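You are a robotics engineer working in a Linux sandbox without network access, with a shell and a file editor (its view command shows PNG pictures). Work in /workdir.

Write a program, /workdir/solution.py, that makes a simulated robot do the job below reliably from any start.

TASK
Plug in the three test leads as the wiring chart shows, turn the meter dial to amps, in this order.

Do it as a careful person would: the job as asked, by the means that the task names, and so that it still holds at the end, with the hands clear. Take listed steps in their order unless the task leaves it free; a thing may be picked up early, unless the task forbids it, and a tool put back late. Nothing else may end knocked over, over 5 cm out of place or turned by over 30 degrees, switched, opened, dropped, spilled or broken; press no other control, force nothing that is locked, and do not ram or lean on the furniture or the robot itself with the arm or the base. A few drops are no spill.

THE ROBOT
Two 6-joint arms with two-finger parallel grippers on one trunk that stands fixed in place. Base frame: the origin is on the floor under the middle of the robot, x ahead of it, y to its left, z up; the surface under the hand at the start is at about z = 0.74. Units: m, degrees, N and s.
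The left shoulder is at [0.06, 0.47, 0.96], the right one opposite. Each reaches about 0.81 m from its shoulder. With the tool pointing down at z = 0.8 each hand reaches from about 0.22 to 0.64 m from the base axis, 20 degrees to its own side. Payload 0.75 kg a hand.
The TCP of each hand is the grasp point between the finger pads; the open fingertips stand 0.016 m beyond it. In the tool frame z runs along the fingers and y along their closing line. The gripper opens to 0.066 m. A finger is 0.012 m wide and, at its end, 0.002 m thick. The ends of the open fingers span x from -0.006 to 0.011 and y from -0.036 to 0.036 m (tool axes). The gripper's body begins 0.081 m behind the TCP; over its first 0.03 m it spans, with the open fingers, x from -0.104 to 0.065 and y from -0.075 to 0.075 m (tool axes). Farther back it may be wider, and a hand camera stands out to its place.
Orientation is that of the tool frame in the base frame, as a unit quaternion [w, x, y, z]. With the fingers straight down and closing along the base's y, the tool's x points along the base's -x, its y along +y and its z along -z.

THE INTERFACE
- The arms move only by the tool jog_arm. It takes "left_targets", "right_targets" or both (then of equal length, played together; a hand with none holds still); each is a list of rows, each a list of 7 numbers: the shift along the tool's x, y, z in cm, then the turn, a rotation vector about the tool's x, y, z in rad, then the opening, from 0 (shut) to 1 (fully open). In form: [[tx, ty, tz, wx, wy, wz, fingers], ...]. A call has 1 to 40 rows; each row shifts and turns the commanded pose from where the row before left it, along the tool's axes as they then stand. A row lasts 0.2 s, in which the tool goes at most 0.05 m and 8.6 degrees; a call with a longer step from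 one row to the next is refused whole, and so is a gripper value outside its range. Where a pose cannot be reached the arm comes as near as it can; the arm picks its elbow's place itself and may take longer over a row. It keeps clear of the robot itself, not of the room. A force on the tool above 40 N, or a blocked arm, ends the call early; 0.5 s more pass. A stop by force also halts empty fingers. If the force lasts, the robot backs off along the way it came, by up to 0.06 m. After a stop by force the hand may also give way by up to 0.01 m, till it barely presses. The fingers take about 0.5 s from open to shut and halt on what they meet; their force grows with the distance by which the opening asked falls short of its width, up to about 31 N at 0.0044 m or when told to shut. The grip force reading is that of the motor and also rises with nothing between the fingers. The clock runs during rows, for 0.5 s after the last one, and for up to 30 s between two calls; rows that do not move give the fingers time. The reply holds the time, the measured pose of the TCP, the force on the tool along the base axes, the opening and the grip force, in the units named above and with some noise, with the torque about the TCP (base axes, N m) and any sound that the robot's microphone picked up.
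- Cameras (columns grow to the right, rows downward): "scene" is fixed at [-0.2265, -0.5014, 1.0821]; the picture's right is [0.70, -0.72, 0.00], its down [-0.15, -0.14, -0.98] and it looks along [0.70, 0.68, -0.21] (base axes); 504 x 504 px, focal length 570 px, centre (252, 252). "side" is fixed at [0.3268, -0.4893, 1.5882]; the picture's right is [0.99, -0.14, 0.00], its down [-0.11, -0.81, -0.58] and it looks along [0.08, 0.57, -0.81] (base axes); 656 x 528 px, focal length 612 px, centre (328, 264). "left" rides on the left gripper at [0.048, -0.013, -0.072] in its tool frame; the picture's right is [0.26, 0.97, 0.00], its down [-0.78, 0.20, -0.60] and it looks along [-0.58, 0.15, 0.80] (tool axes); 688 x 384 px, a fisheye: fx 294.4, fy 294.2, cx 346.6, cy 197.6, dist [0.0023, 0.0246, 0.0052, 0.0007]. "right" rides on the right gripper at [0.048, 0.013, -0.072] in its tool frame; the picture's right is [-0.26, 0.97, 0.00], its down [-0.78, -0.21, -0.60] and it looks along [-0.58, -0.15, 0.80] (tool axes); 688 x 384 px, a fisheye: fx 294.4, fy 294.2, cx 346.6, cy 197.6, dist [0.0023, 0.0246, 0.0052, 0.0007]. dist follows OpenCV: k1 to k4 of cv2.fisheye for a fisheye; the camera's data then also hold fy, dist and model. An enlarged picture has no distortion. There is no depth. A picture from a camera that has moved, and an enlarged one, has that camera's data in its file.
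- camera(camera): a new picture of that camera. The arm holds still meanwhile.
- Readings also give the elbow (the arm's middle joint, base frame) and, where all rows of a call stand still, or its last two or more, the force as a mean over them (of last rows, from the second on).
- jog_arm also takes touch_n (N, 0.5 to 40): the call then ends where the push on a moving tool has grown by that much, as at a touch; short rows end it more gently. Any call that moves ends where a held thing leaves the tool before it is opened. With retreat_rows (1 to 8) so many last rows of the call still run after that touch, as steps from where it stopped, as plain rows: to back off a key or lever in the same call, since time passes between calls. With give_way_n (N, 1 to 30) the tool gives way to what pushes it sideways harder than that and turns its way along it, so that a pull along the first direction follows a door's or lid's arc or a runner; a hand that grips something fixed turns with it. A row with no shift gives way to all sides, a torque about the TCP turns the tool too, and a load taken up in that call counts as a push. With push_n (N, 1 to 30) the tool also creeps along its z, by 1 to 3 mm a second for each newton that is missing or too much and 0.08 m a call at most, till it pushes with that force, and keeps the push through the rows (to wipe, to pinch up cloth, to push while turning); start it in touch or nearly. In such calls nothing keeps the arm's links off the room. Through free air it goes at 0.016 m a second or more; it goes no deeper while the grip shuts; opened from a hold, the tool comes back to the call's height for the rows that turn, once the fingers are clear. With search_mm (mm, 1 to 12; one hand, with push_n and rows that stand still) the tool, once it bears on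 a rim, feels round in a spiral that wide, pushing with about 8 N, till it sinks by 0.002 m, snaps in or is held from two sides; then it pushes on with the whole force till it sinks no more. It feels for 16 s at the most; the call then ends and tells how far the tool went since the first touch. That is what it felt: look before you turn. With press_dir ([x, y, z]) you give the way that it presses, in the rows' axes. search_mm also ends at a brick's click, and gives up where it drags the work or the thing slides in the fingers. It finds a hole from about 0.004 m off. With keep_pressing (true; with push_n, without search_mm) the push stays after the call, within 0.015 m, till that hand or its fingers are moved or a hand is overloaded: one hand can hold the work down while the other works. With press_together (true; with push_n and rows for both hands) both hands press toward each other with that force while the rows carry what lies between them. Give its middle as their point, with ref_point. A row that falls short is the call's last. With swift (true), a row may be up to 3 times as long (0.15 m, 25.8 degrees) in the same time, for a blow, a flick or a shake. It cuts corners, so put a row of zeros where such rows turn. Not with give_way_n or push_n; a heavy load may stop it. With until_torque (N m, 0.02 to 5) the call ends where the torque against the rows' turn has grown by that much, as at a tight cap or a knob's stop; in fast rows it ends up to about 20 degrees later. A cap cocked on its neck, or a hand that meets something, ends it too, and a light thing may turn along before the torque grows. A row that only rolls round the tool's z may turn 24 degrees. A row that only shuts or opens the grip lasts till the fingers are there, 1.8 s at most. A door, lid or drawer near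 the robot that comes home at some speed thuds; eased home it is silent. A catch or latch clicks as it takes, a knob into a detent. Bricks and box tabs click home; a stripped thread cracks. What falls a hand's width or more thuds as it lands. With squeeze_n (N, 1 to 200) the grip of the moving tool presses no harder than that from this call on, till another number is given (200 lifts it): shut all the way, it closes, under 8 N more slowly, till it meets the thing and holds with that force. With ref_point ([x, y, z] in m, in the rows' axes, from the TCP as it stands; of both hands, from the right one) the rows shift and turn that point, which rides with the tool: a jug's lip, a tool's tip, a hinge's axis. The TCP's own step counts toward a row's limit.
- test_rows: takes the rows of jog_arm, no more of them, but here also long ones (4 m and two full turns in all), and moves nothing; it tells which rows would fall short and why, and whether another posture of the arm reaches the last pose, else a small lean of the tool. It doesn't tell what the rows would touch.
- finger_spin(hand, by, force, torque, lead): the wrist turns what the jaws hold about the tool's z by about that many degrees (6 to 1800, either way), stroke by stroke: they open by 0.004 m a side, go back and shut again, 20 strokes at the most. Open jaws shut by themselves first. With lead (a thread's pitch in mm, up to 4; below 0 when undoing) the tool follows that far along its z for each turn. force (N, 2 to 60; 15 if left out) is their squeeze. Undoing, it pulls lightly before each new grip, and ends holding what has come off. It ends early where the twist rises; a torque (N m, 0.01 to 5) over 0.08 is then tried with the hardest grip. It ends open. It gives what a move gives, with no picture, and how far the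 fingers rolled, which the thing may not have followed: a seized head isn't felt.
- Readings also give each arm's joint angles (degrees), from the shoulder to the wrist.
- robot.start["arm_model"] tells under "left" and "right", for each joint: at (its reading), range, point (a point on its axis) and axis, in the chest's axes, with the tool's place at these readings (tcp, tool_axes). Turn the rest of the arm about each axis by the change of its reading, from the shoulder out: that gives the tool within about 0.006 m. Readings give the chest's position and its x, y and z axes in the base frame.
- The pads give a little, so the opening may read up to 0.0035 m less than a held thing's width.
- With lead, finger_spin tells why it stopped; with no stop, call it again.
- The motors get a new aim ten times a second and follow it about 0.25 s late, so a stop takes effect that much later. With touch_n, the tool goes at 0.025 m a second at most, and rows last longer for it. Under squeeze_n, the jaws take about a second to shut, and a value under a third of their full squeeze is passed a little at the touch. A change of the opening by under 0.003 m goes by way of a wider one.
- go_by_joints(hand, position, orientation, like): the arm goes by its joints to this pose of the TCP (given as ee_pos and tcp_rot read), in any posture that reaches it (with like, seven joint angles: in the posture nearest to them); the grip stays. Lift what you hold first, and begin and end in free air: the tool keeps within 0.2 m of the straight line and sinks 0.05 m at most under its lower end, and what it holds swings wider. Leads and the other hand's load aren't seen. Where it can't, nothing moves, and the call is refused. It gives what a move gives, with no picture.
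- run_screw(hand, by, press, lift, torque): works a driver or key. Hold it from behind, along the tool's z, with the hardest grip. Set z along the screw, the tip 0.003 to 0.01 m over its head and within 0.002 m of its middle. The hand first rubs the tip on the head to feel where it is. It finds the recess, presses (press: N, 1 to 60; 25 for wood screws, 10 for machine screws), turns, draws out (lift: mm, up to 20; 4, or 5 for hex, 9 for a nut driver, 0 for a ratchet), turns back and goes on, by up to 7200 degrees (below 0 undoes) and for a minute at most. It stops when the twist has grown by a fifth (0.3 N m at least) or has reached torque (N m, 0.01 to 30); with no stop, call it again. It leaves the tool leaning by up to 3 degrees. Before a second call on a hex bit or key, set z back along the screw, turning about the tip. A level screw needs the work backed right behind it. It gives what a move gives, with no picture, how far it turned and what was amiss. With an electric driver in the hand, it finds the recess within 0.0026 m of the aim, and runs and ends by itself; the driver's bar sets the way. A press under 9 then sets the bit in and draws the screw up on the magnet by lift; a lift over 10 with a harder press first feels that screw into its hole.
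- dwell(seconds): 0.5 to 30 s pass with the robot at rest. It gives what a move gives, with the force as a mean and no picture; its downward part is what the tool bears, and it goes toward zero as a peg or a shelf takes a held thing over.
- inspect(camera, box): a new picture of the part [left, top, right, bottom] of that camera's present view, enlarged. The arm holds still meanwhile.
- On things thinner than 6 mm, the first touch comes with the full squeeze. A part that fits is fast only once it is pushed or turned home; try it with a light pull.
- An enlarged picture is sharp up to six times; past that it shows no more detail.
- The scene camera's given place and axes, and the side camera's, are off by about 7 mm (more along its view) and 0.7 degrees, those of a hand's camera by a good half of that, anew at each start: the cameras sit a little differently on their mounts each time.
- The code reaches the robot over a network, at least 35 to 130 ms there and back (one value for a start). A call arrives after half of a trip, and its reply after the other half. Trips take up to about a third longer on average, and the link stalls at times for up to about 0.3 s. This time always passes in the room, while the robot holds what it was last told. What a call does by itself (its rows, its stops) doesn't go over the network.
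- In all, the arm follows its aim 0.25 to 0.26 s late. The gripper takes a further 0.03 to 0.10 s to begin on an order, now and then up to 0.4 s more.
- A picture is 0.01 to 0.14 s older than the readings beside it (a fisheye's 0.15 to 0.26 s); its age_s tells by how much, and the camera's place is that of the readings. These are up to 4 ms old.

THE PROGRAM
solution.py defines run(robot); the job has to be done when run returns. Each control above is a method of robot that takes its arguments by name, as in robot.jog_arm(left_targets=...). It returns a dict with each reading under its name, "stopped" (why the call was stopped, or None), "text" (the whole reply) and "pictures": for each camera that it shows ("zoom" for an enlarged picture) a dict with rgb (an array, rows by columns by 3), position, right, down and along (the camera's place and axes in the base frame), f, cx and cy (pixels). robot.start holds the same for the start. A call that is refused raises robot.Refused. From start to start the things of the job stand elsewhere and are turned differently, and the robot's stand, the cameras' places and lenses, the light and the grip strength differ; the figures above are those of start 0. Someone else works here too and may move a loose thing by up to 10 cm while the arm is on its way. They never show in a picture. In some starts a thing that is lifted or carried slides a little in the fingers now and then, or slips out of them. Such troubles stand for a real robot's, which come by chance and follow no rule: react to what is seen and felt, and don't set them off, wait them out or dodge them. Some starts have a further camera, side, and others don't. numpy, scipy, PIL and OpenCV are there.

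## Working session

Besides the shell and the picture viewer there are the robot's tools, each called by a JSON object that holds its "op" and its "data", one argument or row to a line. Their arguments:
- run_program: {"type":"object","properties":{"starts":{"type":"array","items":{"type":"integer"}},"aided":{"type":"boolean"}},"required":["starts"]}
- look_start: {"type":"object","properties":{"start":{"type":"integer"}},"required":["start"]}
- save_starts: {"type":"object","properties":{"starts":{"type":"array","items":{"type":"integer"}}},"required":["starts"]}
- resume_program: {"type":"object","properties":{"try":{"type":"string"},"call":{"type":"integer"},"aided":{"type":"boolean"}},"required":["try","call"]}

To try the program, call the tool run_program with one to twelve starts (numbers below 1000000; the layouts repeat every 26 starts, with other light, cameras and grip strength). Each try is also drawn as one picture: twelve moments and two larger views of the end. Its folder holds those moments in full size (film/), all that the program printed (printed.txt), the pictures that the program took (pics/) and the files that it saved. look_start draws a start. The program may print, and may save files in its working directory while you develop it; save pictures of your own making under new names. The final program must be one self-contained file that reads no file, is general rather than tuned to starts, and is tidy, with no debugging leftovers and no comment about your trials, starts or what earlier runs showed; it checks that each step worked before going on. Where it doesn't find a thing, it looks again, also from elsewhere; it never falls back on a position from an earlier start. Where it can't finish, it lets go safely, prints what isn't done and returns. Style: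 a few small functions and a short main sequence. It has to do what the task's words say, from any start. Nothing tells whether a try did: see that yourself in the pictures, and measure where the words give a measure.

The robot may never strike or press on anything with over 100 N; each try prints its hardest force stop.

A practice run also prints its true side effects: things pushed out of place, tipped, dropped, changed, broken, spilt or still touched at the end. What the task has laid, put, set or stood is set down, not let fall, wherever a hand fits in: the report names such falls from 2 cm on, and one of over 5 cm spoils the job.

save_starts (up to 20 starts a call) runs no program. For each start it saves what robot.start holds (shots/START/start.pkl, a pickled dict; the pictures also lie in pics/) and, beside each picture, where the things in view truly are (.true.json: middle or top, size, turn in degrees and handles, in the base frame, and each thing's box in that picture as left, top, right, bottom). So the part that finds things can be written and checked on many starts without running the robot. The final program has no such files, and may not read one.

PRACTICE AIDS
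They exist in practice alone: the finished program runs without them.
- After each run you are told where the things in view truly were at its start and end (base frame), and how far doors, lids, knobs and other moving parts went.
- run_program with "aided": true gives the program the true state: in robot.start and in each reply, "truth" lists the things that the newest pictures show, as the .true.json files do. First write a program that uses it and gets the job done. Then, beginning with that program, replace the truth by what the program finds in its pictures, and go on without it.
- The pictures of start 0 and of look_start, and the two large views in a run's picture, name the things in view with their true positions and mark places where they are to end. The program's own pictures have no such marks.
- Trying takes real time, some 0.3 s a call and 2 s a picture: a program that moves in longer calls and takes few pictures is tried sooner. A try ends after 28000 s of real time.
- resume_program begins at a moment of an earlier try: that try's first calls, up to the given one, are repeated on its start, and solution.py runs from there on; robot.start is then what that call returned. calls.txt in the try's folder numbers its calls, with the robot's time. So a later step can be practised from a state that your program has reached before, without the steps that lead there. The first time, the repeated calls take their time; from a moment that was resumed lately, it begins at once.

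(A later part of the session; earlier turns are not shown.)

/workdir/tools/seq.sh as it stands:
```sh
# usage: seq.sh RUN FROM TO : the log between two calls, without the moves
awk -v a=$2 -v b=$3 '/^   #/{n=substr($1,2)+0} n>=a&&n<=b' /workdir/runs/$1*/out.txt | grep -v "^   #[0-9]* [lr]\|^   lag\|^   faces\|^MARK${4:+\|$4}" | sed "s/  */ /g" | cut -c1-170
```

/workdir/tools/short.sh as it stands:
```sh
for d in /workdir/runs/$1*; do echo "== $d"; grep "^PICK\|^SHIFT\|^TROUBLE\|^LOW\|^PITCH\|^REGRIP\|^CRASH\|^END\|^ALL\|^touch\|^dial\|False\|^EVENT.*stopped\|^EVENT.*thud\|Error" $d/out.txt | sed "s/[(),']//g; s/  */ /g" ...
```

{"op": "run_program", "data": {
  "starts": [79,81,82,83,84,86,89,90,92,94,95,96]
}}

```text
start 79: the program ran to its end; ended at 820 s after 554 calls; force stops 1, the hardest at 40 N; side effects: none; picture: runs/036_start79/film.png
truly, at the start (base frame, m): red test lead middle [0.248, 0.059, 0.743]; red banana plug middle [0.25, 0.321, 0.746], turned -85.0 degrees; red banana plug middle [0.246, -0.203, 0.746], turned -107.0 degrees; yellow test lead middle [0.341, -0.027, 0.743]; yellow banana plug middle [0.333, 0.169, 0.746], turned -70.0 degrees; yellow banana plug middle [0.349, -0.225, 0.746], turned -101.0 degrees; black test lead middle [0.396, 0.108, 0.743]; black banana plug middle [0.365, 0.323, 0.746], turned -68.0 degrees; black banana plug middle [0.429, -0.106, 0.746], turned -104.0 degrees; meter dial middle [0.556, -0.094, 0.782], turned to 0.0 degrees (shut 0.0, open 135.0); bench supply middle [0.543, 0.259, 0.81], turned -76.0 degrees; test jig middle [0.551, 0.047, 0.759], turned -96.0 degrees; teal microscope camera middle [0.303, 0.398, 0.759], turned -84.0 degrees; orange multimeter middle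 [0.568, -0.092, 0.758], turned -80.0 degrees; eyepiece middle [0.438, 0.422, 0.764], turned -90.0 degrees; rubber eye cup middle [0.372, 0.422, 0.747], turned -90.0 degrees
truly, at the end (base frame, m): red test lead middle [0.426, 0.066, 0.783]; red banana plug middle [0.448, 0.214, 0.782], turned -78.0 degrees; red banana plug middle [0.5, -0.072, 0.789], turned 159.0 degrees; yellow test lead middle [0.526, -0.042, 0.89]; yellow banana plug middle [0.507, 0.031, 0.781], turned -6.0 degrees; yellow banana plug middle [0.503, -0.098, 0.79], turned 179.0 degrees; black test lead middle [0.434, 0.163, 0.779]; black banana plug middle [0.437, 0.273, 0.782], turned 101.0 degrees; black banana plug middle [0.511, 0.071, 0.781], turned -175.0 degrees; meter dial middle [0.559, -0.09, 0.782], turned to 134.0 degrees (shut 0.0, open 135.0); teal microscope camera middle [0.303, 0.398, 0.759], turned -84.0 degrees; red column knob middle [0.303, 0.467, 0.748], turned -90.0 degrees; rubber eye cup middle [0.372, 0.422, 0.747], turned -90.0 degrees; short spacer middle [0.303, 0.535, 0.751], turned -97.0 degrees; rubber eye cup middle [0.372, 0.492, 0.747], turned -90.0 degrees; eyepiece middle [0.438, 0.422, 0.764], turned -90.0 degrees
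truly, parts that move: meter dial turns from 0 (shut) to 135 (open) degrees: 0 at the start, 0 to 135 on the way, 134 at the end
Trying again: the plug didn't go into supply -
Trying again: the plug isn't in the fingers
Trying again: the right arm stopped early
All three leads are plugged in, and the dial points at amps.

start 81: the program ran to its end; ended at 406 s after 284 calls; force stops 0; side effects: none; picture: runs/036_start81/film.png
truly, at the start (base frame, m): red test lead middle [0.244, -0.041, 0.743]; red banana plug middle [0.256, 0.221, 0.746], turned -87.0 degrees; red banana plug middle [0.231, -0.303, 0.746], turned -109.0 degrees; yellow test lead middle [0.382, -0.087, 0.743]; yellow banana plug middle [0.421, 0.106, 0.746], turned -84.0 degrees; yellow banana plug middle [0.344, -0.28, 0.746], turned -114.0 degrees; black test lead middle [0.48, -0.059, 0.756]; black banana plug middle [0.494, 0.155, 0.746], turned -30.0 degrees; black banana plug middle [0.438, -0.275, 0.746], turned 136.0 degrees; meter dial middle [0.56, -0.136, 0.782], turned to 0.0 degrees (shut 0.0, open 135.0); test jig middle [0.529, 0.021, 0.759], turned -68.0 degrees; bench supply middle [0.615, 0.193, 0.81], turned -90.0 degrees; teal microscope camera middle [0.303, 0.348, 0.759], turned -84.0 degrees; orange multimeter middle [0.572, -0.134, 0.758], turned -82.0 degrees; eyepiece middle [0.438, 0.372, 0.764], turned -90.0 degrees; rubber eye cup middle [0.372, 0.372, 0.747], turned -90.0 degrees
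truly, at the end (base frame, m): red test lead middle [0.445, 0.026, 0.779]; red banana plug middle [0.512, 0.163, 0.782], turned 88.0 degrees; red banana plug middle [0.501, -0.118, 0.789], turned 158.0 degrees; yellow test lead middle [0.531, -0.087, 0.886]; yellow banana plug middle [0.498, -0.013, 0.781], turned 15.0 degrees; yellow banana plug middle [0.504, -0.144, 0.789], turned 170.0 degrees; black test lead middle [0.431, 0.121, 0.782]; black banana plug middle [0.512, 0.223, 0.782], turned 89.0 degrees; black banana plug middle [0.483, 0.024, 0.782], turned -169.0 degrees; meter dial middle [0.56, -0.136, 0.782], turned to 133.7 degrees (shut 0.0, open 135.0); teal microscope camera middle [0.303, 0.348, 0.759], turned -84.0 degrees; red column knob middle [0.303, 0.417, 0.748], turned -90.0 degrees; short spacer middle [0.303, 0.486, 0.751], turned -97.0 degrees; rubber eye cup middle [0.372, 0.372, 0.747], turned -90.0 degrees; rubber eye cup middle [0.372, 0.442, 0.747], turned -90.0 degrees; long spacer middle [0.303, 0.556, 0.76], turned -85.0 degrees
truly, parts that move: meter dial turns from 0 (shut) to 135 (open) degrees: 0 at the start, 0 to 135 on the way, 133.7 at the end
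All three leads are plugged in, and the dial points at amps.

start 82: the program ran to its end; ended at 413 s after 286 calls; force stops 0; side effects: none; picture: runs/036_start82/film.png
truly, at the start (base frame, m): red test lead middle [0.227, 0.076, 0.743]; red banana plug middle [0.222, 0.337, 0.746], turned -84.0 degrees; red banana plug middle [0.231, -0.186, 0.746], turned -105.0 degrees; yellow test lead middle [0.279, -0.031, 0.743]; yellow banana plug middle [0.289, 0.166, 0.746], turned -75.0 degrees; yellow banana plug middle [0.27, -0.228, 0.746], turned -106.0 degrees; black test lead middle [0.417, 0.02, 0.743]; black banana plug middle [0.423, 0.237, 0.746], turned -78.0 degrees; black banana plug middle [0.412, -0.197, 0.746], turned -114.0 degrees; meter dial middle [0.535, -0.154, 0.782], turned to 0.0 degrees (shut 0.0, open 135.0); test jig middle [0.54, 0.066, 0.759], turned -75.0 degrees; orange multimeter middle [0.547, -0.158, 0.758], turned -112.0 degrees; teal microscope camera middle [0.303, 0.398, 0.759], turned -84.0 degrees; bench supply middle [0.681, 0.248, 0.81], turned -75.0 degrees; eyepiece middle [0.438, 0.422, 0.764], turned -90.0 degrees; rubber eye cup middle [0.372, 0.422, 0.747], turned -90.0 degrees
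truly, at the end (base frame, m): red test lead middle [0.5, 0.039, 0.791]; red banana plug middle [0.588, 0.192, 0.782], turned -69.0 degrees; red banana plug middle [0.494, -0.107, 0.789], turned 159.0 degrees; yellow test lead middle [0.514, -0.065, 0.88]; yellow banana plug middle [0.504, 0.036, 0.781], turned 4.0 degrees; yellow banana plug middle [0.484, -0.131, 0.789], turned 68.0 degrees; black test lead middle [0.496, 0.162, 0.787]; black banana plug middle [0.573, 0.25, 0.782], turned 102.0 degrees; black banana plug middle [0.494, 0.075, 0.781], turned -165.0 degrees; meter dial middle [0.536, -0.152, 0.782], turned to 135.0 degrees (shut 0.0, open 135.0); teal microscope camera middle [0.303, 0.398, 0.759], turned -84.0 degrees; red column knob middle [0.303, 0.467, 0.748], turned -90.0 degrees; rubber eye cup middle [0.372, 0.422, 0.747], turned -90.0 degrees; short spacer middle [0.303, 0.536, 0.751], turned -97.0 degrees; rubber eye cup middle [0.372, 0.492, 0.747], turned -90.0 degrees; eyepiece middle [0.438, 0.422, 0.764], turned -90.0 degrees
truly, parts that move: meter dial turns from 0 (shut) to 135 (open) degrees: 0 at the start, 0 to 135 on the way, 135 at the end
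All three leads are plugged in, and the dial points at amps.

start 83: the program ran to its end; ended at 517 s after 336 calls; force stops 0; side effects: none; picture: runs/036_start83/film.png
truly, at the start (base frame, m): red test lead middle [0.305, 0.002, 0.743]; red banana plug middle [0.305, 0.264, 0.746], turned -85.0 degrees; red banana plug middle [0.304, -0.26, 0.746], turned -106.0 degrees; yellow test lead middle [0.475, -0.122, 0.743]; yellow banana plug middle [0.474, 0.075, 0.746], turned 19.0 degrees; yellow banana plug middle [0.493, -0.318, 0.746], turned 150.0 degrees; black test lead middle [0.439, -0.135, 0.743]; black banana plug middle [0.425, 0.082, 0.746], turned -73.0 degrees; black banana plug middle [0.454, -0.351, 0.746], turned -108.0 degrees; meter dial middle [0.557, -0.192, 0.782], turned to 0.0 degrees (shut 0.0, open 135.0); bench supply middle [0.619, 0.101, 0.81], turned -116.0 degrees; teal microscope camera middle [0.353, 0.298, 0.759], turned -84.0 degrees; orange multimeter middle [0.569, -0.192, 0.758], turned -90.0 degrees; rubber eye cup middle [0.422, 0.322, 0.747], turned -90.0 degrees; eyepiece middle [0.488, 0.322, 0.764], turned -90.0 degrees; test jig middle [0.63, -0.051, 0.759], turned -88.0 degrees
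truly, at the end (base frame, m): red test lead middle [0.465, -0.004, 0.779]; red banana plug middle [0.512, 0.12, 0.782], turned 63.0 degrees; red banana plug middle [0.502, -0.164, 0.789], turned 149.0 degrees; yellow test lead middle [0.594, -0.159, 0.839]; yellow banana plug middle [0.589, -0.073, 0.781], turned 1.0 degrees; yellow banana plug middle [0.501, -0.191, 0.789], turned 178.0 degrees; black test lead middle [0.521, 0.083, 0.779]; black banana plug middle [0.539, 0.173, 0.782], turned 63.0 degrees; black banana plug middle [0.587, -0.033, 0.781], turned -166.0 degrees; meter dial middle [0.557, -0.191, 0.782], turned to 135.0 degrees (shut 0.0, open 135.0); short spacer middle [0.353, 0.436, 0.751], turned -97.0 degrees; red column knob middle [0.353, 0.367, 0.748], turned -90.0 degrees; long spacer middle [0.353, 0.506, 0.76], turned -85.0 degrees; teal microscope camera middle [0.353, 0.298, 0.759], turned -84.0 degrees; camera adapter middle [0.422, 0.472, 0.761], turned -90.0 degrees; rubber eye cup middle [0.422, 0.392, 0.747], turned -90.0 degrees
truly, parts that move: meter dial turns from 0 (shut) to 135 (open) degrees: 0 at the start, 0 to 135 on the way, 135 at the end
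All three leads are plugged in, and the dial points at amps.

start 84: the program ran to its end; ended at 401 s after 285 calls; force stops 0; side effects: none; picture: runs/036_start84/film.png
truly, at the start (base frame, m): red test lead middle [0.261, -0.015, 0.743]; red banana plug middle [0.24, 0.246, 0.746], turned -80.0 degrees; red banana plug middle [0.282, -0.276, 0.746], turned -102.0 degrees; yellow test lead middle [0.315, -0.145, 0.743]; yellow banana plug middle [0.318, 0.052, 0.746], turned -73.0 degrees; yellow banana plug middle [0.312, -0.342, 0.746], turned -104.0 degrees; black test lead middle [0.412, 0.006, 0.743]; black banana plug middle [0.464, 0.217, 0.746], turned -90.0 degrees; black banana plug middle [0.362, -0.205, 0.746], turned -126.0 degrees; meter dial middle [0.525, -0.218, 0.782], turned to 0.0 degrees (shut 0.0, open 135.0); test jig middle [0.498, -0.071, 0.759], turned -91.0 degrees; teal microscope camera middle [0.303, 0.298, 0.759], turned -84.0 degrees; orange multimeter middle [0.537, -0.219, 0.758], turned -96.0 degrees; rubber eye cup middle [0.372, 0.322, 0.747], turned -90.0 degrees; eyepiece middle [0.438, 0.322, 0.764], turned -90.0 degrees; bench supply middle [0.642, 0.134, 0.81], turned -74.0 degrees
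truly, at the end (base frame, m): red test lead middle [0.447, -0.053, 0.797]; red banana plug middle [0.551, 0.077, 0.782], turned -74.0 degrees; red banana plug middle [0.473, -0.186, 0.789], turned 156.0 degrees; yellow test lead middle [0.491, -0.139, 0.887]; yellow banana plug middle [0.456, -0.09, 0.782], turned 0.0 degrees; yellow banana plug middle [0.47, -0.211, 0.789], turned 174.0 degrees; black test lead middle [0.457, 0.041, 0.787]; black banana plug middle [0.535, 0.135, 0.782], turned -6.0 degrees; black banana plug middle [0.457, -0.05, 0.781], turned 178.0 degrees; meter dial middle [0.525, -0.217, 0.782], turned to 135.0 degrees (shut 0.0, open 135.0); short spacer middle [0.303, 0.436, 0.751], turned -97.0 degrees; red column knob middle [0.303, 0.367, 0.748], turned -90.0 degrees; teal microscope camera middle [0.303, 0.298, 0.759], turned -84.0 degrees; long spacer middle [0.303, 0.506, 0.76], turned -85.0 degrees; camera adapter middle [0.372, 0.472, 0.761], turned -90.0 degrees; rubber eye cup middle [0.372, 0.392, 0.747], turned -90.0 degrees
truly, parts that move: meter dial turns from 0 (shut) to 135 (open) degrees: 0 at the start, 0 to 135 on the way, 135 at the end
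All three leads are plugged in, and the dial points at amps.

start 86: the program ran to its end; ended at 476 s after 346 calls; force stops 0; side effects: none; picture: runs/036_start86/film.png
truly, at the start (base frame, m): red test lead middle [0.255, 0.091, 0.743]; red banana plug middle [0.246, 0.353, 0.746], turned -83.0 degrees; red banana plug middle [0.263, -0.171, 0.746], turned -104.0 degrees; yellow test lead middle [0.388, 0.149, 0.743]; yellow banana plug middle [0.441, 0.338, 0.746], turned -88.0 degrees; yellow banana plug middle [0.334, -0.041, 0.746], turned -119.0 degrees; black test lead middle [0.448, 0.139, 0.743]; black banana plug middle [0.487, 0.353, 0.746], turned -87.0 degrees; black banana plug middle [0.41, -0.075, 0.746], turned -122.0 degrees; meter dial middle [0.532, -0.068, 0.782], turned to 0.0 degrees (shut 0.0, open 135.0); orange multimeter middle [0.544, -0.07, 0.758], turned -101.0 degrees; test jig middle [0.565, 0.079, 0.759], turned -106.0 degrees; teal microscope camera middle [0.303, 0.448, 0.759], turned -84.0 degrees; bench supply middle [0.656, 0.288, 0.81], turned -83.0 degrees; eyepiece middle [0.438, 0.472, 0.764], turned -90.0 degrees; rubber eye cup middle [0.372, 0.472, 0.747], turned -90.0 degrees
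truly, at the end (base frame, m): red test lead middle [0.45, 0.12, 0.779]; red banana plug middle [0.557, 0.246, 0.782], turned 95.0 degrees; red banana plug middle [0.483, -0.031, 0.789], turned 167.0 degrees; yellow test lead middle [0.52, -0.003, 0.889]; yellow banana plug middle [0.519, 0.071, 0.781], turned 5.0 degrees; yellow banana plug middle [0.477, -0.057, 0.789], turned 169.0 degrees; black test lead middle [0.512, 0.202, 0.781]; black banana plug middle [0.549, 0.305, 0.782], turned 96.0 degrees; black banana plug middle [0.53, 0.11, 0.781], turned 173.0 degrees; meter dial middle [0.532, -0.068, 0.782], turned to 129.8 degrees (shut 0.0, open 135.0); teal microscope camera middle [0.303, 0.448, 0.759], turned -84.0 degrees; red column knob middle [0.303, 0.517, 0.748], turned -90.0 degrees; rubber eye cup middle [0.372, 0.472, 0.747], turned -90.0 degrees; eyepiece middle [0.438, 0.472, 0.764], turned -90.0 degrees; rubber eye cup middle [0.372, 0.542, 0.747], turned -90.0 degrees; short spacer middle [0.303, 0.585, 0.751], turned -97.0 degrees
truly, parts that move: meter dial turns from 0 (shut) to 135 (open) degrees: 0 at the start, 0 to 135 on the way, 129.8 at the end
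All three leads are plugged in, and the dial points at amps.

start 89: the program ran to its end; ended at 598 s after 364 calls; force stops 0; side effects: none; picture: runs/036_start89/film.png
truly, at the start (base frame, m): red test lead middle [0.268, -0.013, 0.743]; red banana plug middle [0.244, 0.248, 0.746], turned -79.0 degrees; red banana plug middle [0.292, -0.274, 0.746], turned -101.0 degrees; yellow test lead middle [0.316, -0.007, 0.743]; yellow banana plug middle [0.308, 0.189, 0.746], turned -70.0 degrees; yellow banana plug middle [0.325, -0.204, 0.746], turned -101.0 degrees; black test lead middle [0.419, -0.023, 0.743]; black banana plug middle [0.435, 0.194, 0.746], turned -81.0 degrees; black banana plug middle [0.403, -0.239, 0.746], turned -116.0 degrees; meter dial middle [0.531, -0.226, 0.782], turned to 0.0 degrees (shut 0.0, open 135.0); bench supply middle [0.56, 0.142, 0.81], turned -84.0 degrees; teal microscope camera middle [0.303, 0.298, 0.759], turned -84.0 degrees; rubber eye cup middle [0.372, 0.322, 0.747], turned -90.0 degrees; eyepiece middle [0.438, 0.322, 0.764], turned -90.0 degrees; orange multimeter middle [0.543, -0.228, 0.758], turned -98.0 degrees; test jig middle [0.576, -0.06, 0.759], turned -106.0 degrees
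truly, at the end (base frame, m): red test lead middle [0.441, -0.052, 0.785]; red banana plug middle [0.46, 0.102, 0.782], turned -68.0 degrees; red banana plug middle [0.479, -0.193, 0.789], turned 63.0 degrees; yellow test lead middle [0.512, -0.136, 0.888]; yellow banana plug middle [0.476, -0.219, 0.789], turned -7.0 degrees; yellow banana plug middle [0.53, -0.068, 0.781], turned 164.0 degrees; black test lead middle [0.451, 0.062, 0.784]; black banana plug middle [0.454, 0.161, 0.782], turned -76.0 degrees; black banana plug middle [0.541, -0.029, 0.781], turned -175.0 degrees; meter dial middle [0.531, -0.226, 0.782], turned to 134.8 degrees (shut 0.0, open 135.0); short spacer middle [0.303, 0.435, 0.751], turned -97.0 degrees; red column knob middle [0.303, 0.367, 0.748], turned -90.0 degrees; long spacer middle [0.303, 0.505, 0.76], turned -85.0 degrees; teal microscope camera middle [0.303, 0.298, 0.759], turned -84.0 degrees; camera adapter middle [0.372, 0.472, 0.761], turned -90.0 degrees; rubber eye cup middle [0.372, 0.392, 0.747], turned -90.0 degrees
truly, parts that move: meter dial turns from 0 (shut) to 135 (open) degrees: 0 at the start, 0 to 135 on the way, 134.8 at the end
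Trying again: the yellow plug can't be reached as it lies
All three leads are plugged in, and the dial points at amps.

start 90: the program ran to its end; ended at 470 s after 300 calls; force stops 0; side effects: none; picture: runs/036_start90/film.png
truly, at the start (base frame, m): red test lead middle [0.266, 0.004, 0.743]; red banana plug middle [0.243, 0.265, 0.746], turned -80.0 degrees; red banana plug middle [0.289, -0.257, 0.746], turned -101.0 degrees; yellow test lead middle [0.375, 0.146, 0.743]; yellow banana plug middle [0.431, 0.334, 0.746], turned -89.0 degrees; yellow banana plug middle [0.319, -0.043, 0.746], turned -119.0 degrees; black test lead middle [0.42, -0.019, 0.743]; black banana plug middle [0.423, 0.198, 0.746], turned -77.0 degrees; black banana plug middle [0.418, -0.236, 0.746], turned -113.0 degrees; meter dial middle [0.568, -0.125, 0.782], turned to 0.0 degrees (shut 0.0, open 135.0); bench supply middle [0.564, 0.209, 0.81], turned -83.0 degrees; test jig middle [0.537, 0.024, 0.759], turned -79.0 degrees; orange multimeter middle [0.58, -0.125, 0.758], turned -92.0 degrees; teal microscope camera middle [0.303, 0.398, 0.759], turned -84.0 degrees; eyepiece middle [0.438, 0.422, 0.764], turned -90.0 degrees; rubber eye cup middle [0.372, 0.422, 0.747], turned -90.0 degrees
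truly, at the end (base frame, m): red test lead middle [0.427, 0.045, 0.784]; red banana plug middle [0.466, 0.167, 0.782], turned 94.0 degrees; red banana plug middle [0.514, -0.094, 0.789], turned 165.0 degrees; yellow test lead middle [0.548, -0.071, 0.878]; yellow banana plug middle [0.5, -0.004, 0.781], turned -11.0 degrees; yellow banana plug middle [0.513, -0.12, 0.789], turned 178.0 degrees; black test lead middle [0.428, 0.128, 0.782]; black banana plug middle [0.458, 0.226, 0.782], turned 96.0 degrees; black banana plug middle [0.492, 0.035, 0.781], turned -168.0 degrees; meter dial middle [0.569, -0.123, 0.782], turned to 133.9 degrees (shut 0.0, open 135.0); teal microscope camera middle [0.303, 0.398, 0.759], turned -84.0 degrees; red column knob middle [0.303, 0.467, 0.748], turned -90.0 degrees; rubber eye cup middle [0.372, 0.422, 0.747], turned -90.0 degrees; short spacer middle [0.303, 0.536, 0.751], turned -97.0 degrees; rubber eye cup middle [0.372, 0.492, 0.747], turned -90.0 degrees; eyepiece middle [0.438, 0.422, 0.764], turned -90.0 degrees
truly, parts that move: meter dial turns from 0 (shut) to 135 (open) degrees: 0 at the start, 0 to 135 on the way, 133.9 at the end
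All three leads are plugged in, and the dial points at amps.

start 92: the program ran to its end; ended at 453 s after 303 calls; force stops 0; side effects: none; picture: runs/036_start92/film.png
truly, at the start (base frame, m): red test lead middle [0.286, 0.112, 0.743]; red banana plug middle [0.255, 0.372, 0.746], turned -56.0 degrees; red banana plug middle [0.318, -0.148, 0.746], turned -110.0 degrees; yellow test lead middle [0.286, 0.052, 0.745]; yellow banana plug middle [0.314, 0.241, 0.746], turned -62.0 degrees; yellow banana plug middle [0.265, -0.14, 0.746], turned -104.0 degrees; black test lead middle [0.462, 0.203, 0.743]; black banana plug middle [0.51, 0.415, 0.746], turned -89.0 degrees; black banana plug middle [0.416, -0.009, 0.746], turned -125.0 degrees; meter dial middle [0.54, -0.069, 0.782], turned to 0.0 degrees (shut 0.0, open 135.0); bench supply middle [0.579, 0.278, 0.81], turned -96.0 degrees; orange multimeter middle [0.552, -0.072, 0.758], turned -105.0 degrees; test jig middle [0.522, 0.11, 0.759], turned -81.0 degrees; teal microscope camera middle [0.303, 0.498, 0.759], turned -84.0 degrees; eyepiece middle [0.438, 0.522, 0.764], turned -90.0 degrees; rubber eye cup middle [0.372, 0.522, 0.747], turned -90.0 degrees
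truly, at the end (base frame, m): red test lead middle [0.437, 0.119, 0.782]; red banana plug middle [0.473, 0.258, 0.782], turned 84.0 degrees; red banana plug middle [0.494, -0.028, 0.789], turned 164.0 degrees; yellow test lead middle [0.515, -0.003, 0.879]; yellow banana plug middle [0.483, 0.084, 0.782], turned 9.0 degrees; yellow banana plug middle [0.487, -0.053, 0.789], turned 74.0 degrees; black test lead middle [0.426, 0.233, 0.784]; black banana plug middle [0.478, 0.318, 0.782], turned 84.0 degrees; black banana plug middle [0.477, 0.123, 0.781], turned -173.0 degrees; meter dial middle [0.541, -0.068, 0.782], turned to 133.6 degrees (shut 0.0, open 135.0); teal microscope camera middle [0.303, 0.498, 0.759], turned -84.0 degrees; rubber eye cup middle [0.372, 0.522, 0.747], turned -90.0 degrees; red column knob middle [0.303, 0.567, 0.748], turned -90.0 degrees; eyepiece middle [0.438, 0.522, 0.764], turned -90.0 degrees; rubber eye cup middle [0.372, 0.592, 0.747], turned -90.0 degrees; short spacer middle [0.303, 0.636, 0.751], turned -97.0 degrees
truly, parts that move: meter dial turns from 0 (shut) to 135 (open) degrees: 0 at the start, 0 to 135 on the way, 133.6 at the end
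All three leads are plugged in, and the dial points at amps.

start 94: the program ran to its end; ended at 475 s after 316 calls; force stops 0; side effects: none; picture: runs/036_start94/film.png
truly, at the start (base frame, m): red test lead middle [0.301, 0.034, 0.743]; red banana plug middle [0.286, 0.296, 0.746], turned -81.0 degrees; red banana plug middle [0.315, -0.227, 0.746], turned -103.0 degrees; yellow test lead middle [0.412, 0.035, 0.743]; yellow banana plug middle [0.405, 0.232, 0.746], turned -70.0 degrees; yellow banana plug middle [0.421, -0.162, 0.746], turned -101.0 degrees; black test lead middle [0.449, -0.057, 0.743]; black banana plug middle [0.478, 0.158, 0.746], turned -84.0 degrees; black banana plug middle [0.422, -0.272, 0.746], turned -120.0 degrees; meter dial middle [0.574, -0.212, 0.782], turned to 0.0 degrees (shut 0.0, open 135.0); bench supply middle [0.618, 0.148, 0.81], turned -88.0 degrees; teal microscope camera middle [0.353, 0.298, 0.759], turned -84.0 degrees; test jig middle [0.611, -0.061, 0.759], turned -109.0 degrees; rubber eye cup middle [0.422, 0.322, 0.747], turned -90.0 degrees; eyepiece middle [0.488, 0.322, 0.764], turned -90.0 degrees; red column knob middle [0.353, 0.367, 0.748], turned -90.0 degrees
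truly, at the end (base frame, m): red test lead middle [0.467, -0.034, 0.779]; red banana plug middle [0.516, 0.115, 0.782], turned -36.0 degrees; red banana plug middle [0.516, -0.189, 0.789], turned 154.0 degrees; yellow test lead middle [0.591, -0.133, 0.833]; yellow banana plug middle [0.565, -0.066, 0.781], turned -9.0 degrees; yellow banana plug middle [0.518, -0.215, 0.789], turned 2.0 degrees; black test lead middle [0.506, 0.072, 0.782]; black banana plug middle [0.514, 0.175, 0.782], turned 91.0 degrees; black banana plug middle [0.578, -0.028, 0.781], turned -168.0 degrees; meter dial middle [0.574, -0.212, 0.782], turned to 135.0 degrees (shut 0.0, open 135.0); short spacer middle [0.353, 0.435, 0.751], turned -97.0 degrees; red column knob middle [0.353, 0.367, 0.748], turned -90.0 degrees; long spacer middle [0.353, 0.505, 0.76], turned -85.0 degrees; teal microscope camera middle [0.353, 0.298, 0.759], turned -84.0 degrees; camera adapter middle [0.422, 0.472, 0.761], turned -90.0 degrees; rubber eye cup middle [0.422, 0.392, 0.747], turned -90.0 degrees
truly, parts that move: meter dial turns from 0 (shut) to 135 (open) degrees: 0 at the start, 0 to 135 on the way, 135 at the end
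All three leads are plugged in, and the dial points at amps.

start 95: the program ran to its end; ended at 194 s after 120 calls; force stops 0; side effects: black plug b is still touched; picture: runs/036_start95/film.png
truly, at the start (base frame, m): red test lead middle [0.337, -0.097, 0.743]; red banana plug middle [0.341, 0.164, 0.746], turned -86.0 degrees; red banana plug middle [0.333, -0.36, 0.746], turned -107.0 degrees; yellow test lead middle [0.381, -0.075, 0.743]; yellow banana plug middle [0.412, 0.12, 0.746], turned -82.0 degrees; yellow banana plug middle [0.35, -0.27, 0.746], turned -112.0 degrees; black test lead middle [0.472, -0.115, 0.743]; black banana plug middle [0.476, 0.102, 0.746], turned -78.0 degrees; black banana plug middle [0.468, -0.331, 0.746], turned -113.0 degrees; meter dial middle [0.577, -0.215, 0.782], turned to 0.0 degrees (shut 0.0, open 135.0); teal microscope camera middle [0.353, 0.298, 0.759], turned -84.0 degrees
truly, at the end (base frame, m): red test lead middle [0.337, -0.097, 0.743]; red banana plug middle [0.341, 0.164, 0.746], turned -86.0 degrees; red banana plug middle [0.333, -0.36, 0.746], turned -107.0 degrees; yellow test lead middle [0.381, -0.075, 0.743]; yellow banana plug middle [0.412, 0.12, 0.746], turned -82.0 degrees; yellow banana plug middle [0.35, -0.27, 0.746], turned -111.0 degrees; black test lead middle [0.509, 0.068, 0.791]; black banana plug middle [0.549, 0.169, 0.782], turned -81.0 degrees; black banana plug middle [0.571, -0.029, 0.797], turned -172.0 degrees; meter dial middle [0.577, -0.215, 0.782], turned to 0.0 degrees (shut 0.0, open 135.0); test jig middle [0.601, -0.057, 0.759], turned -104.0 degrees; orange multimeter middle [0.589, -0.216, 0.758], turned -97.0 degrees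; bench supply middle [0.656, 0.162, 0.81], turned -77.0 degrees; wiring chart middle [0.832, -0.145, 0.873], turned -86.0 degrees; short spacer middle [0.353, 0.435, 0.751], turned -97.0 degrees; red column knob middle [0.353, 0.367, 0.748], turned -90.0 degrees
truly, parts that move: meter dial turns from 0 (shut) to 135 (open) degrees: 0 at the start, 0 to 0 on the way, 0 at the end

start 96: the program ran to its end; ended at 557 s after 392 calls; force stops 0; side effects: none; picture: runs/036_start96/film.png
truly, at the start (base frame, m): red test lead middle [0.26, 0.068, 0.743]; red banana plug middle [0.254, 0.329, 0.746], turned -83.0 degrees; red banana plug middle [0.265, -0.194, 0.746], turned -105.0 degrees; yellow test lead middle [0.391, 0.06, 0.744]; yellow banana plug middle [0.347, 0.252, 0.746], turned -133.0 degrees; yellow banana plug middle [0.441, -0.131, 0.746], turned -9.0 degrees; black test lead middle [0.416, 0.037, 0.743]; black banana plug middle [0.477, 0.245, 0.746], turned -89.0 degrees; black banana plug middle [0.357, -0.172, 0.746], turned -127.0 degrees; meter dial middle [0.554, -0.189, 0.782], turned to 0.0 degrees (shut 0.0, open 135.0); test jig middle [0.581, -0.049, 0.759], turned -112.0 degrees; teal microscope camera middle [0.303, 0.348, 0.759], turned -84.0 degrees; eyepiece middle [0.438, 0.372, 0.764], turned -90.0 degrees; bench supply middle [0.671, 0.177, 0.81], turned -81.0 degrees; rubber eye cup middle [0.372, 0.372, 0.747], turned -90.0 degrees; orange multimeter middle [0.566, -0.189, 0.758], turned -92.0 degrees
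truly, at the end (base frame, m): red test lead middle [0.493, -0.012, 0.787]; red banana plug middle [0.573, 0.133, 0.782], turned -80.0 degrees; red banana plug middle [0.508, -0.162, 0.79], turned 158.0 degrees; yellow test lead middle [0.536, -0.076, 0.821]; yellow banana plug middle [0.535, -0.051, 0.781], turned 0.0 degrees; yellow banana plug middle [0.506, -0.188, 0.79], turned 87.0 degrees; black test lead middle [0.498, 0.086, 0.777]; black banana plug middle [0.564, 0.192, 0.782], turned 93.0 degrees; black banana plug middle [0.55, -0.015, 0.781], turned -169.0 degrees; meter dial middle [0.562, -0.191, 0.782], turned to 135.0 degrees (shut 0.0, open 135.0); teal microscope camera middle [0.303, 0.351, 0.759], turned -79.0 degrees; red column knob middle [0.303, 0.417, 0.748], turned -90.0 degrees; short spacer middle [0.303, 0.485, 0.751], turned -97.0 degrees; rubber eye cup middle [0.372, 0.372, 0.747], turned -90.0 degrees; rubber eye cup middle [0.372, 0.442, 0.747], turned -90.0 degrees; long spacer middle [0.303, 0.555, 0.76], turned -85.0 degrees
truly, parts that move: meter dial turns from 0 (shut) to 135 (open) degrees: 0 at the start, 0 to 135 on the way, 135 at the end
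All three leads are plugged in, and the dial points at amps.
```

```bash
cd /workdir && cp -r src src_036; sh tools/short.sh 036 | grep -v "^PICK\|^ALL" | cut -c1-110; tail -15 runs/036_start95/out.txt
```

```text
== /workdir/runs/036_start79
touch [ 0.2 -0.5 -2. ]
touch [ 0. -1.9 -1.7]
touch [-0.1 -0.7 -2.8]
touch [ 0.4 -3.3 -0.8]
touch [ 0.9 -2.5 -1.8]
REGRIP
REGRIP
REGRIP
RESULT supply - False
LOW socket 0.08444724098525869
TROUBLE #200 the plug didnt go into supply -
TROUBLE #240 the plug isnt in the fingers
SHIFT black 428 268 772|12 left to 355 307 756|42 [40. 0. 15.]
touch [ 1.2 1. -0.6]
dial 0.67 moved [-22.4 6. 15.9] [-3.2 2.7 1.2] angle 2.9999999999999987
dial 0.61 moved [ 0.3 -3.3 0.8] [-0.2 1.1 0.4] angle 5.752351818182416e-15
EVENT #526 stopped in row 1 right hand: the force on the tool passed its limit at 40 N the readings are from a
TROUBLE #526 the right arm stopped early
dial 0.73 moved [-14.8 0.1 10.1] [-3. 4. 0.5] angle 54.0
dial 0.63 moved [-0.6 -0.2 1.3] [-0.4 0.1 0.1] angle 56.99999999999999
dial 0.68 moved [-2.1 2.4 -0.3] [ 0. -0.2 -1.5] angle 135.0
END t 820.3 rt 969
== /workdir/runs/036_start81
LOW socket 0.11589595188929917
dial 0.74 moved [-13.3 -8.9 2.3] [-0.6 1.8 3.5] angle 6.351086086642054e-15
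dial 0.67 moved [-0.5 1. 0.8] [-0.1 0.2 -0. ] angle 6.285541386246989e-15
dial 0.7 moved [ 0.2 -0.6 -0.1] [-0.1 0. -0.1] angle 135.0
END t 406.0 rt 598
== /workdir/runs/036_start82
dial 0.66 moved [ 7.4 6.1 -3.1] [ 0.9 -0.1 -2.2] angle 7.173161732155308e-15
dial 0.63 moved [-0.9 0. 0.6] [-0. 0.3 0.2] angle 7.14441504005423e-15
dial 0.71 moved [-1. 0.7 -0.2] [ 0.2 -0.3 -0.8] angle 135.0
END t 413.1 rt 633
== /workdir/runs/036_start83
SHIFT black 423 73 743|94 left to 411 126 756|-130 [ -4. 0. 165.]
touch [-2.2 0.7 -1.4]
touch [ 1.7 -2.4 -0.8]
LOW socket 0.12278149406913777
LOW socket 0.3227783020824846
dial 0.64 moved [ 18.9 -3.8 -14.9] [ 1. -2.4 -1.6] angle 2.999999999999999
dial 0.63 moved [ 0.1 -0.9 0.7] [ 0.2 -0.1 0.4] angle 6.824054363239647e-15
dial 0.71 moved [ 0.9 -0.5 -0.4] [ 0. -0.6 -0.1] angle 135.0
END t 516.9 rt 702
== /workdir/runs/036_start84
dial 0.69 moved [-6.8 7.2 6. ] [ 0.2 2.3 -1.2] angle 4.7697431395599295e-15
dial 0.54 moved [ 0. -0.1 0.6] [-0.1 0. -0.2] angle 7.236356391331113e-15
dial 0.67 moved [ 0.3 -0.1 0. ] [ 0. -0.1 0.1] angle 135.0
END t 400.6 rt 622
== /workdir/runs/036_start86
touch [-1.2 -0.1 -2.6]
touch [0.1 3.2 0.4]
touch [ 0.7 -1.9 -1.1]
touch [-0.2 -1.5 5. ]
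dial 0.71 moved [ 0.2 -8.1 -2.4] [0.7 1. 2.3] angle 2.9999999999999996
dial 0.65 moved [-1.3 0.6 0.9] [0.1 0.4 0.1] angle 6.6390031051164905e-15
dial 0.7 moved [ 0.4 -1.2 -0.6] [-0. -0.1 -0.1] angle 132.0
END t 475.9 rt 704
== /workdir/runs/036_start89
SHIFT black 433 193 743|88 left to 390 230 757|58 [-26. -10. 0.]
TROUBLE #134 the yellow plug cant be reached as it lies
SHIFT yellow 301 188 748|90 left to 382 -88 757|-44 [29. 0. 0.]
dial 0.65 moved [-22.9 9.1 17.1] [-0.7 3.5 1.9] angle 8.664947209245295e-15
dial 0.53 moved [-0.3 -1. 1.4] [-0.1 1.7 -0. ] angle 7.551632881658952e-15
dial 0.69 moved [1. 0.4 0.3] [ 0.2 -0.3 0.2] angle 135.0
END t 597.5 rt 778
== /workdir/runs/036_start90
REGRIP
dial 0.76 moved [-8.6 0.6 6.8] [-0.5 2.1 0.8] angle 2.999999999999998
dial 0.7 moved [-0.2 -0.2 0.5] [-0.1 0.2 0. ] angle 7.330319144361203e-15
dial 0.74 moved [-1.8 1.4 -0.5] [ 0.2 -0.1 -0.9] angle 135.0
END t 469.5 rt 688
== /workdir/runs/036_start92
SHIFT black 504 396 734|74 left to 365 386 757|104 [-26. -10. -15.]
dial 0.6 moved [ 16.5 5.6 -13.1] [ 1.4 -1.3 -3.1] angle 7.666882575740478e-15
dial 0.61 moved [-0.8 -0.4 0.7] [-0.1 0.3 0.5] angle 8.271780777126341e-15
dial 0.73 moved [-0.5 0.7 -0.5] [ 0.1 -0.1 -0.6] angle 135.0
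END t 453.4 rt 685
== /workdir/runs/036_start94
SHIFT yellow 404 232 749|93 left to 315 111 757|93 [7. 0. 0.]
PITCH 20 [0.59 0.42 0.61 0.6]
dial 0.71 moved [-8. 7.3 8.7] [-0.3 2.9 0.9] angle 7.0579126391414675e-15
dial 0.58 moved [-0.6 -1. 0.8] [-0.3 0. 0.1] angle 6.9584486411615026e-15
dial 0.71 moved [ 0.7 0.5 -0. ] [ 0.3 -0.1 -0. ] angle 135.0
END t 474.6 rt 678
== /workdir/runs/036_start95
SHIFT black 479 99 744|88 left to 415 220 757|-91 [ 7. 0. 180.]
PITCH 7 [0.55 0.46 0.56]
CRASH ~^^^^^^^^^^^^^^^^^^^^^^^^^^^^^^^^^^^^^^^^^
ValueError: matmul: Input operand 1 does not have enough dimensions has 0 gufunc core with signature n?kkm?->n
END t 193.5 rt 316
== /workdir/runs/036_start96
SHIFT yellow 354 245 747|127 left to 291 115 757|97 [7. 0. 0.]
touch [ 0.2 0.2 -2.6]
touch [ 1.4 -0.4 -3.9]
touch [ 1.6 0.4 -3.9]
touch [-0.5 -0.3 -0.3]
touch [ 0.2 -1.4 -1.7]
dial 0.71 moved [-4.3 -0.1 2.8] [0.3 1.8 0.4] angle 6.686087571773714e-15
dial 0.61 moved [-0.4 -0. 0.2] [-0.1 0.2 0.1] angle 6.8037856821524765e-15
dial 0.72 moved [ 0.8 -0.1 -0.1] [ 0.1 -0.2 -0.1] angle 135.0
END t 556.6 rt 792
CRASH ~^^^^^^^^^^^^^^^^^^^^^^^^^^^^^^^^^^^^^^^^^
  File "solution.py", line 993, in plug_in
    feed(hand, pin, socket, bearing)
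    ~~~~^^^^^^^^^^^^^^^^^^^^^^^^^^^^
  File "solution.py", line 973, in feed
    pin = as_felt(hand, pin, mouth)
  File "solution.py", line 954, in as_felt
    eye, tip = (place(inv(mouth) @ hand.pose @ frame) for frame in (hand.mount, pin))
    ^^^^^^^^
  File "solution.py", line 954, in <genexpr>
    eye, tip = (place(inv(mouth) @ hand.pose @ frame) for frame in (hand.mount, pin))
                      ~~~~~~~~~~~~~~~~~~~~~~~^~~~~~~
ValueError: matmul: Input operand 1 does not have enough dimensions (has 0, gufunc core with signature (n?,k),(k,m?)->(n?,m?) requires 1)

END t 193.5 rt 316
```

```bash
cd /workdir && for r in runs/036*; do echo $r $(grep "^mount" $r/out.txt | awk '{printf "%s%s ", substr($2,1,1), $3}'); done; grep -B1 "^mount" runs/036_start95/out.txt | tr -d '\n' | sed 's/  */ /g'; echo; sh tools/seq.sh 036_start79 0 205 "step\|push [357] " | cut -c1-120
```

```text
runs/036_start79 l0.39 l0.41 r0.73 l0.5 l0.63 l0.73
runs/036_start81 l0.49 l0.45 l0.46 l0.67 r0.74 l0.65 l0.71
runs/036_start82 l0.34 l0.42 r0.67 l0.75 r0.68 r0.64 r0.7 r0.64 r0.56
runs/036_start83 l0.52 l0.56 r0.46 l0.72 r0.26 r0.7
runs/036_start84 l0.69 l0.33 r0.52 l0.68 l0.71 r0.74
runs/036_start86 l0.24 l0.18 l0.59 l0.68 r0.67 l0.52 l0.63 l0.71 r0.67 r0.71
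runs/036_start89 l0.69 l0.64 r0.51 l0.67 l0.67 l0.45 l0.66 l0.61 r0.73 l0.67 l0.78
runs/036_start90 l0.47 l0.4 r0.57 r0.61 r0.34 l0.49 l0.7 l0.4 r0.31 r0.66 r0.59 l0.58 l0.57 r0.62 r0.73 l0.67 l0.56
runs/036_start92 l0.49 l0.44 r0.6 l0.56 l0.64 l0.77 r0.54 r0.72
runs/036_start94 l0.57 l0.63 r0.71 l0.61 l0.47 l0.65 l0.57 l0.73
runs/036_start95 l0.61 l0.39 r0.39 l0.59 l0.72 r0.43 r0.45
runs/036_start96 l0.76 r0.6 r0.75
 #3 picmount left 0.61 [ 6.7 2.1 -3.3]-- #5 picmount left 0.39 [3.8 1. 3.3]-- #8 picmount right 0.39 [ 2. -0.4 1.4]-- #11 picmount left 0.59 [ 6.7 2. -3.4]-- #13 picmount left 0.72 [ 6.7 2.2 -3.7]-- #88 picmount right 0.43 [ 0.7 -1.8 4.6]-- #90 picmount right 0.45 [ 5.3 -2.8 -8.1]
 #3 pic
mount left 0.39 [-1.6 0.6 2.2]
LOOK left [540. 190.] {'supply': '(456 233 740|-75)'} []
 #5 pic
mount left 0.41 [-3.4 1.9 5.3]
LOOK left [540. 20.] {'jig': '(558 43 770|-95)', 'meter': '(577 -96 776|-78)'} ['black 0.20 (438 -107 747|-81)']
 #8 pic
mount right 0.73 [ 3. 3.7 -3. ]
LOOK right [ 437.6 -107.5] {'meter': '(570 -110 776|-84)', 'jig': '(565 30 770|-101)'} ['yellow 0.26 (341 -219 751|-92)'
PICK black (431 -109 744|-86) left for ('jig', '-') [40. 0. 12.]
 #11 pic
mount left 0.5 [-1.7 -0.4 0.8]
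sight black 0.71 (431 -112 751|-81) [2.7 0.3 7.2] [0.1 0. 5. ]
 #13 pic
sight black 0.71 (431 -108 751|-81) [-4.2 1. 0.6] [0. 0. 0.1]
tilt [ 3.7 -0.3 -0. ]
 down [-0.7 -0. 2.3] [-1 -1 -1] s [ 5 2 -1] F [ 9 3 -3]
 down [0.1 0. 0.2] [0 0 0] s [ 5 1 -2] F [ 8 1 -1]
width 11.0
 #26 pic
in hand [-1.1 -1.3 -0. ] pitch -0.8 tip [ 0.8 -0.8 -0.9]
INSERT ('jig', '-') left bearing [ 11. -80.] [ 53. 48. 76. -65. 40. 99.]
 #29 pic
socket 0.64 moved [ 5.4 -13.4 18.2] tilt [ 1.3 -3.3 0. ]
 #32 pic
socket 0.83 moved [ 1. -0.1 1.6] tilt [ 1.3 -3.1 -0. ]
 push 9 [ 8.9 -0.6 -1.5] [0 0 0] s [14 -6 5] F [ 9 -7 1]
 push 11 [ 9.1 -0.5 -1.5] [0 0 0] s [19 -8 6] F [13 -2 -1]
 push 13 [10.3 -0.6 -1.3] [0 1 0] s [ 21 -10 7] F [13 -4 1]
 push 15 [10.8 -0.7 -1.1] [0 0 0] s [ 25 -11 8] F [16 -1 -1]
EVENT #47 ['heard: snap']
 push 17 [15.5 -1.6 -1.1] [-1 3 0] s [ 24 -13 8] F [14 -2 0]
RESULT ('jig', '-') True
 #49 pic
socket 0.62 moved [ 0.5 -0.9 1.1] tilt [ 1.1 -3. 0. ]
pin at [14.8 -0.8 -2.2] [-0.3 2.9 -0. ]
 #54 pic
mount left 0.63 [-0.8 0. 2. ]
LOOK left [370. 190.] {'supply': '(451 234 740|-74)', 'jig': '(553 45 770|-94)'} ['red 0.27 (243 310 747|91)', 'yellow 0
PICK black (363 309 742|118) left for ('supply', '-') [ 40. -14. -24.]
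 #56 pic
mount left 0.73 [-1. 0.4 2.3]
sight black 0.56 (358 303 736|120) [-2.8 7.6 -6.5] [-0.1 -0. 1.7]
 #58 pic
sight black 0.57 (358 308 736|120) [ 3.6 -2.4 -0. ] [-0.1 0.1 0.7]
tilt [ 3.1 -0.2 0.5]
 down [-5. 0. 0.6] [ 1 0 -1] s [ 1 0 -1] F [12 5 -1]
 down [0.3 0. 0.3] [1 0 0] s [ 1 0 -1] F [15 0 3]
width 10.8
 #70 pic
in hand [-1.1 0.2 -0. ] pitch -0.8 tip [ 1. -0.1 -1.3]
INSERT ('supply', '-') left bearing [11. 80.] [ 50. 29. 118. -63. 44. -67.]
 #73 pic
socket 0.77 moved [-4.9 6.6 -4.4] tilt [ 3.4 -1.3 0. ]
 #76 pic
socket 0.64 moved [ 0.9 -0.5 1.1] tilt [ 3.3 -0.7 -0. ]
 push 9 [ 1. -0.3 -2.1] [-1 0 1] s [7 3 3] F [11 -6 -2]
 push 11 [ 0.9 -0.2 -2.1] [-1 0 1] s [8 4 3] F [12 -7 -3]
touch [ 0.2 -0.5 -2. ]
 #91 pic
socket 0.65 moved [ 0.5 -0.6 -0. ] tilt [ 3.4 -0.7 -0. ]
 push 9 [ 0.4 -1.5 -1.2] [0 0 0] s [7 4 4] F [13 -9 -3]
 push 11 [ 0.5 -1.5 -1.3] [0 0 0] s [8 4 5] F [15 -8 -2]
touch [ 0. -1.9 -1.7]
 #105 pic
socket 0.64 moved [0.2 0.7 0.3] tilt [ 3.4 -0.8 -0. ]
 push 9 [-0.1 -0.5 -2.5] [0 0 0] s [7 3 3] F [10 -6 -2]
 push 11 [ 0.3 -0.5 -2.6] [-1 0 1] s [8 3 4] F [12 -5 -2]
touch [-0.1 -0.7 -2.8]
 #119 pic
socket 0.63 moved [-0.5 -0.2 -0.2] tilt [ 3.4 -0.9 -0. ]
 push 9 [ 0.9 -1.4 0.3] [-1 0 0] s [7 4 3] F [16 -8 -5]
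 push 11 [ 1. -1.6 0.3] [-1 0 0] s [8 5 4] F [ 17 -12 -4]
touch [ 0.4 -3.3 -0.8]
 #132 pic
socket 0.64 moved [-0.2 -0.4 0.3] tilt [ 3.4 -0.9 -0. ]
 push 9 [ 0.8 -2. -2. ] [0 0 0] s [7 3 3] F [12 -6 -4]
 push 11 [ 0.9 -2.1 -2.1] [0 0 0] s [8 4 4] F [12 -5 -3]
touch [ 0.9 -2.5 -1.8]
 #146 pic
socket 0.64 moved [ 0.6 -0.3 -0.5] tilt [ 3.4 -0.8 -0. ]
 push 9 [ 4. 0.7 -5.2] [0 0 0] s [6 2 4] F [10 -8 -1]
 push 11 [ 4.5 0.2 -5.2] [ 0 -1 1] s [8 4 5] F [ 9 -7 0]
 push 12 [ 4.8 0.3 -5.2] [-1 -1 1] s [9 4 5] F [11 -6 0]
 push 12 [ 5.7 -0.7 -6.8] [1 4 0] s [8 6 5] F [11 0 -4]
 push 12 [ 6. 0.2 -7.6] [0 1 5] s [9 5 7] F [13 -6 0]
 push 12 [ 7.3 1.2 -8.2] [-1 -4 2] s [8 2 9] F [14 1 -1]
 push 14 [ 7.5 1.3 -8.1] [-1 -4 1] s [10 3 10] F [16 -6 -2]
 push 16 [ 8.5 -1.1 -9.8] [ 0 0 -3] s [10 6 11] F [15 5 -2]
 push 18 [ 8.5 -1. -10.4] [ 0 0 -4] s [13 6 13] F [18 1 -2]
 push 20 [ 8.2 -0.8 -10. ] [0 4 0] s [15 9 11] F [17 -1 3]
 push 22 [ 11.1 5.4 -10.4] [0 1 5] s [14 4 13] F [18 -7 3]
 push 24 [ 11.3 5.5 -10.5] [0 1 6] s [18 5 13] F [ 25 -11 0]
REGRIP
 push 9 [ 15.5 4.8 -16.3] [0 0 0] s [7 4 8] F [10 2 -2]
 push 11 [ 15.6 4.8 -16.2] [0 0 0] s [8 5 8] F [10 2 1]
 push 13 [ 15.8 4.8 -16.3] [0 0 0] s [10 5 9] F [14 0 0]
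 push 15 [ 16.1 4.6 -17.5] [1 2 0] s [11 7 10] F [11 3 1]
 push 17 [ 17.3 7.3 -16.9] [0 1 3] s [12 5 11] F [14 -7 3]
 push 19 [ 17.6 7.4 -17. ] [0 1 3] s [14 6 11] F [18 -6 1]
 push 21 [ 20.2 8.6 -15.7] [-1 -2 2] s [13 3 12] F [18 0 -2]
 push 23 [ 20.3 8.6 -15.6] [-1 -2 2] s [17 5 13] F [24 -2 -3]
REGRIP
 push 9 [ 23.8 7.6 -19.5] [0 0 0] s [7 4 7] F [ 9 -1 -2]
 push 11 [ 23.8 7.8 -19.6] [0 0 0] s [8 4 8] F [11 0 -1]
 push 13 [ 24. 7.7 -19.6] [0 0 0] s [10 5 9] F [12 1 -2]
 push 15 [ 24.1 7.2 -21. ] [1 2 0] s [11 7 10] F [12 1 -2]
 push 17 [ 24.3 9.2 -20.3] [0 1 3] s [13 6 11] F [17 -6 1]
 push 19 [ 25.1 9.1 -19.1] [-1 -2 2] s [14 5 11] F [20 -1 -3]
 push 21 [ 26.5 6.9 -20.2] [ 0 0 -1] s [14 8 13] F [19 5 -2]
REGRIP
RESULT ('supply', '-') False
 #198 pic
LOW socket 0.08444724098525869
TROUBLE #200 the plug didn't go into supply -
```

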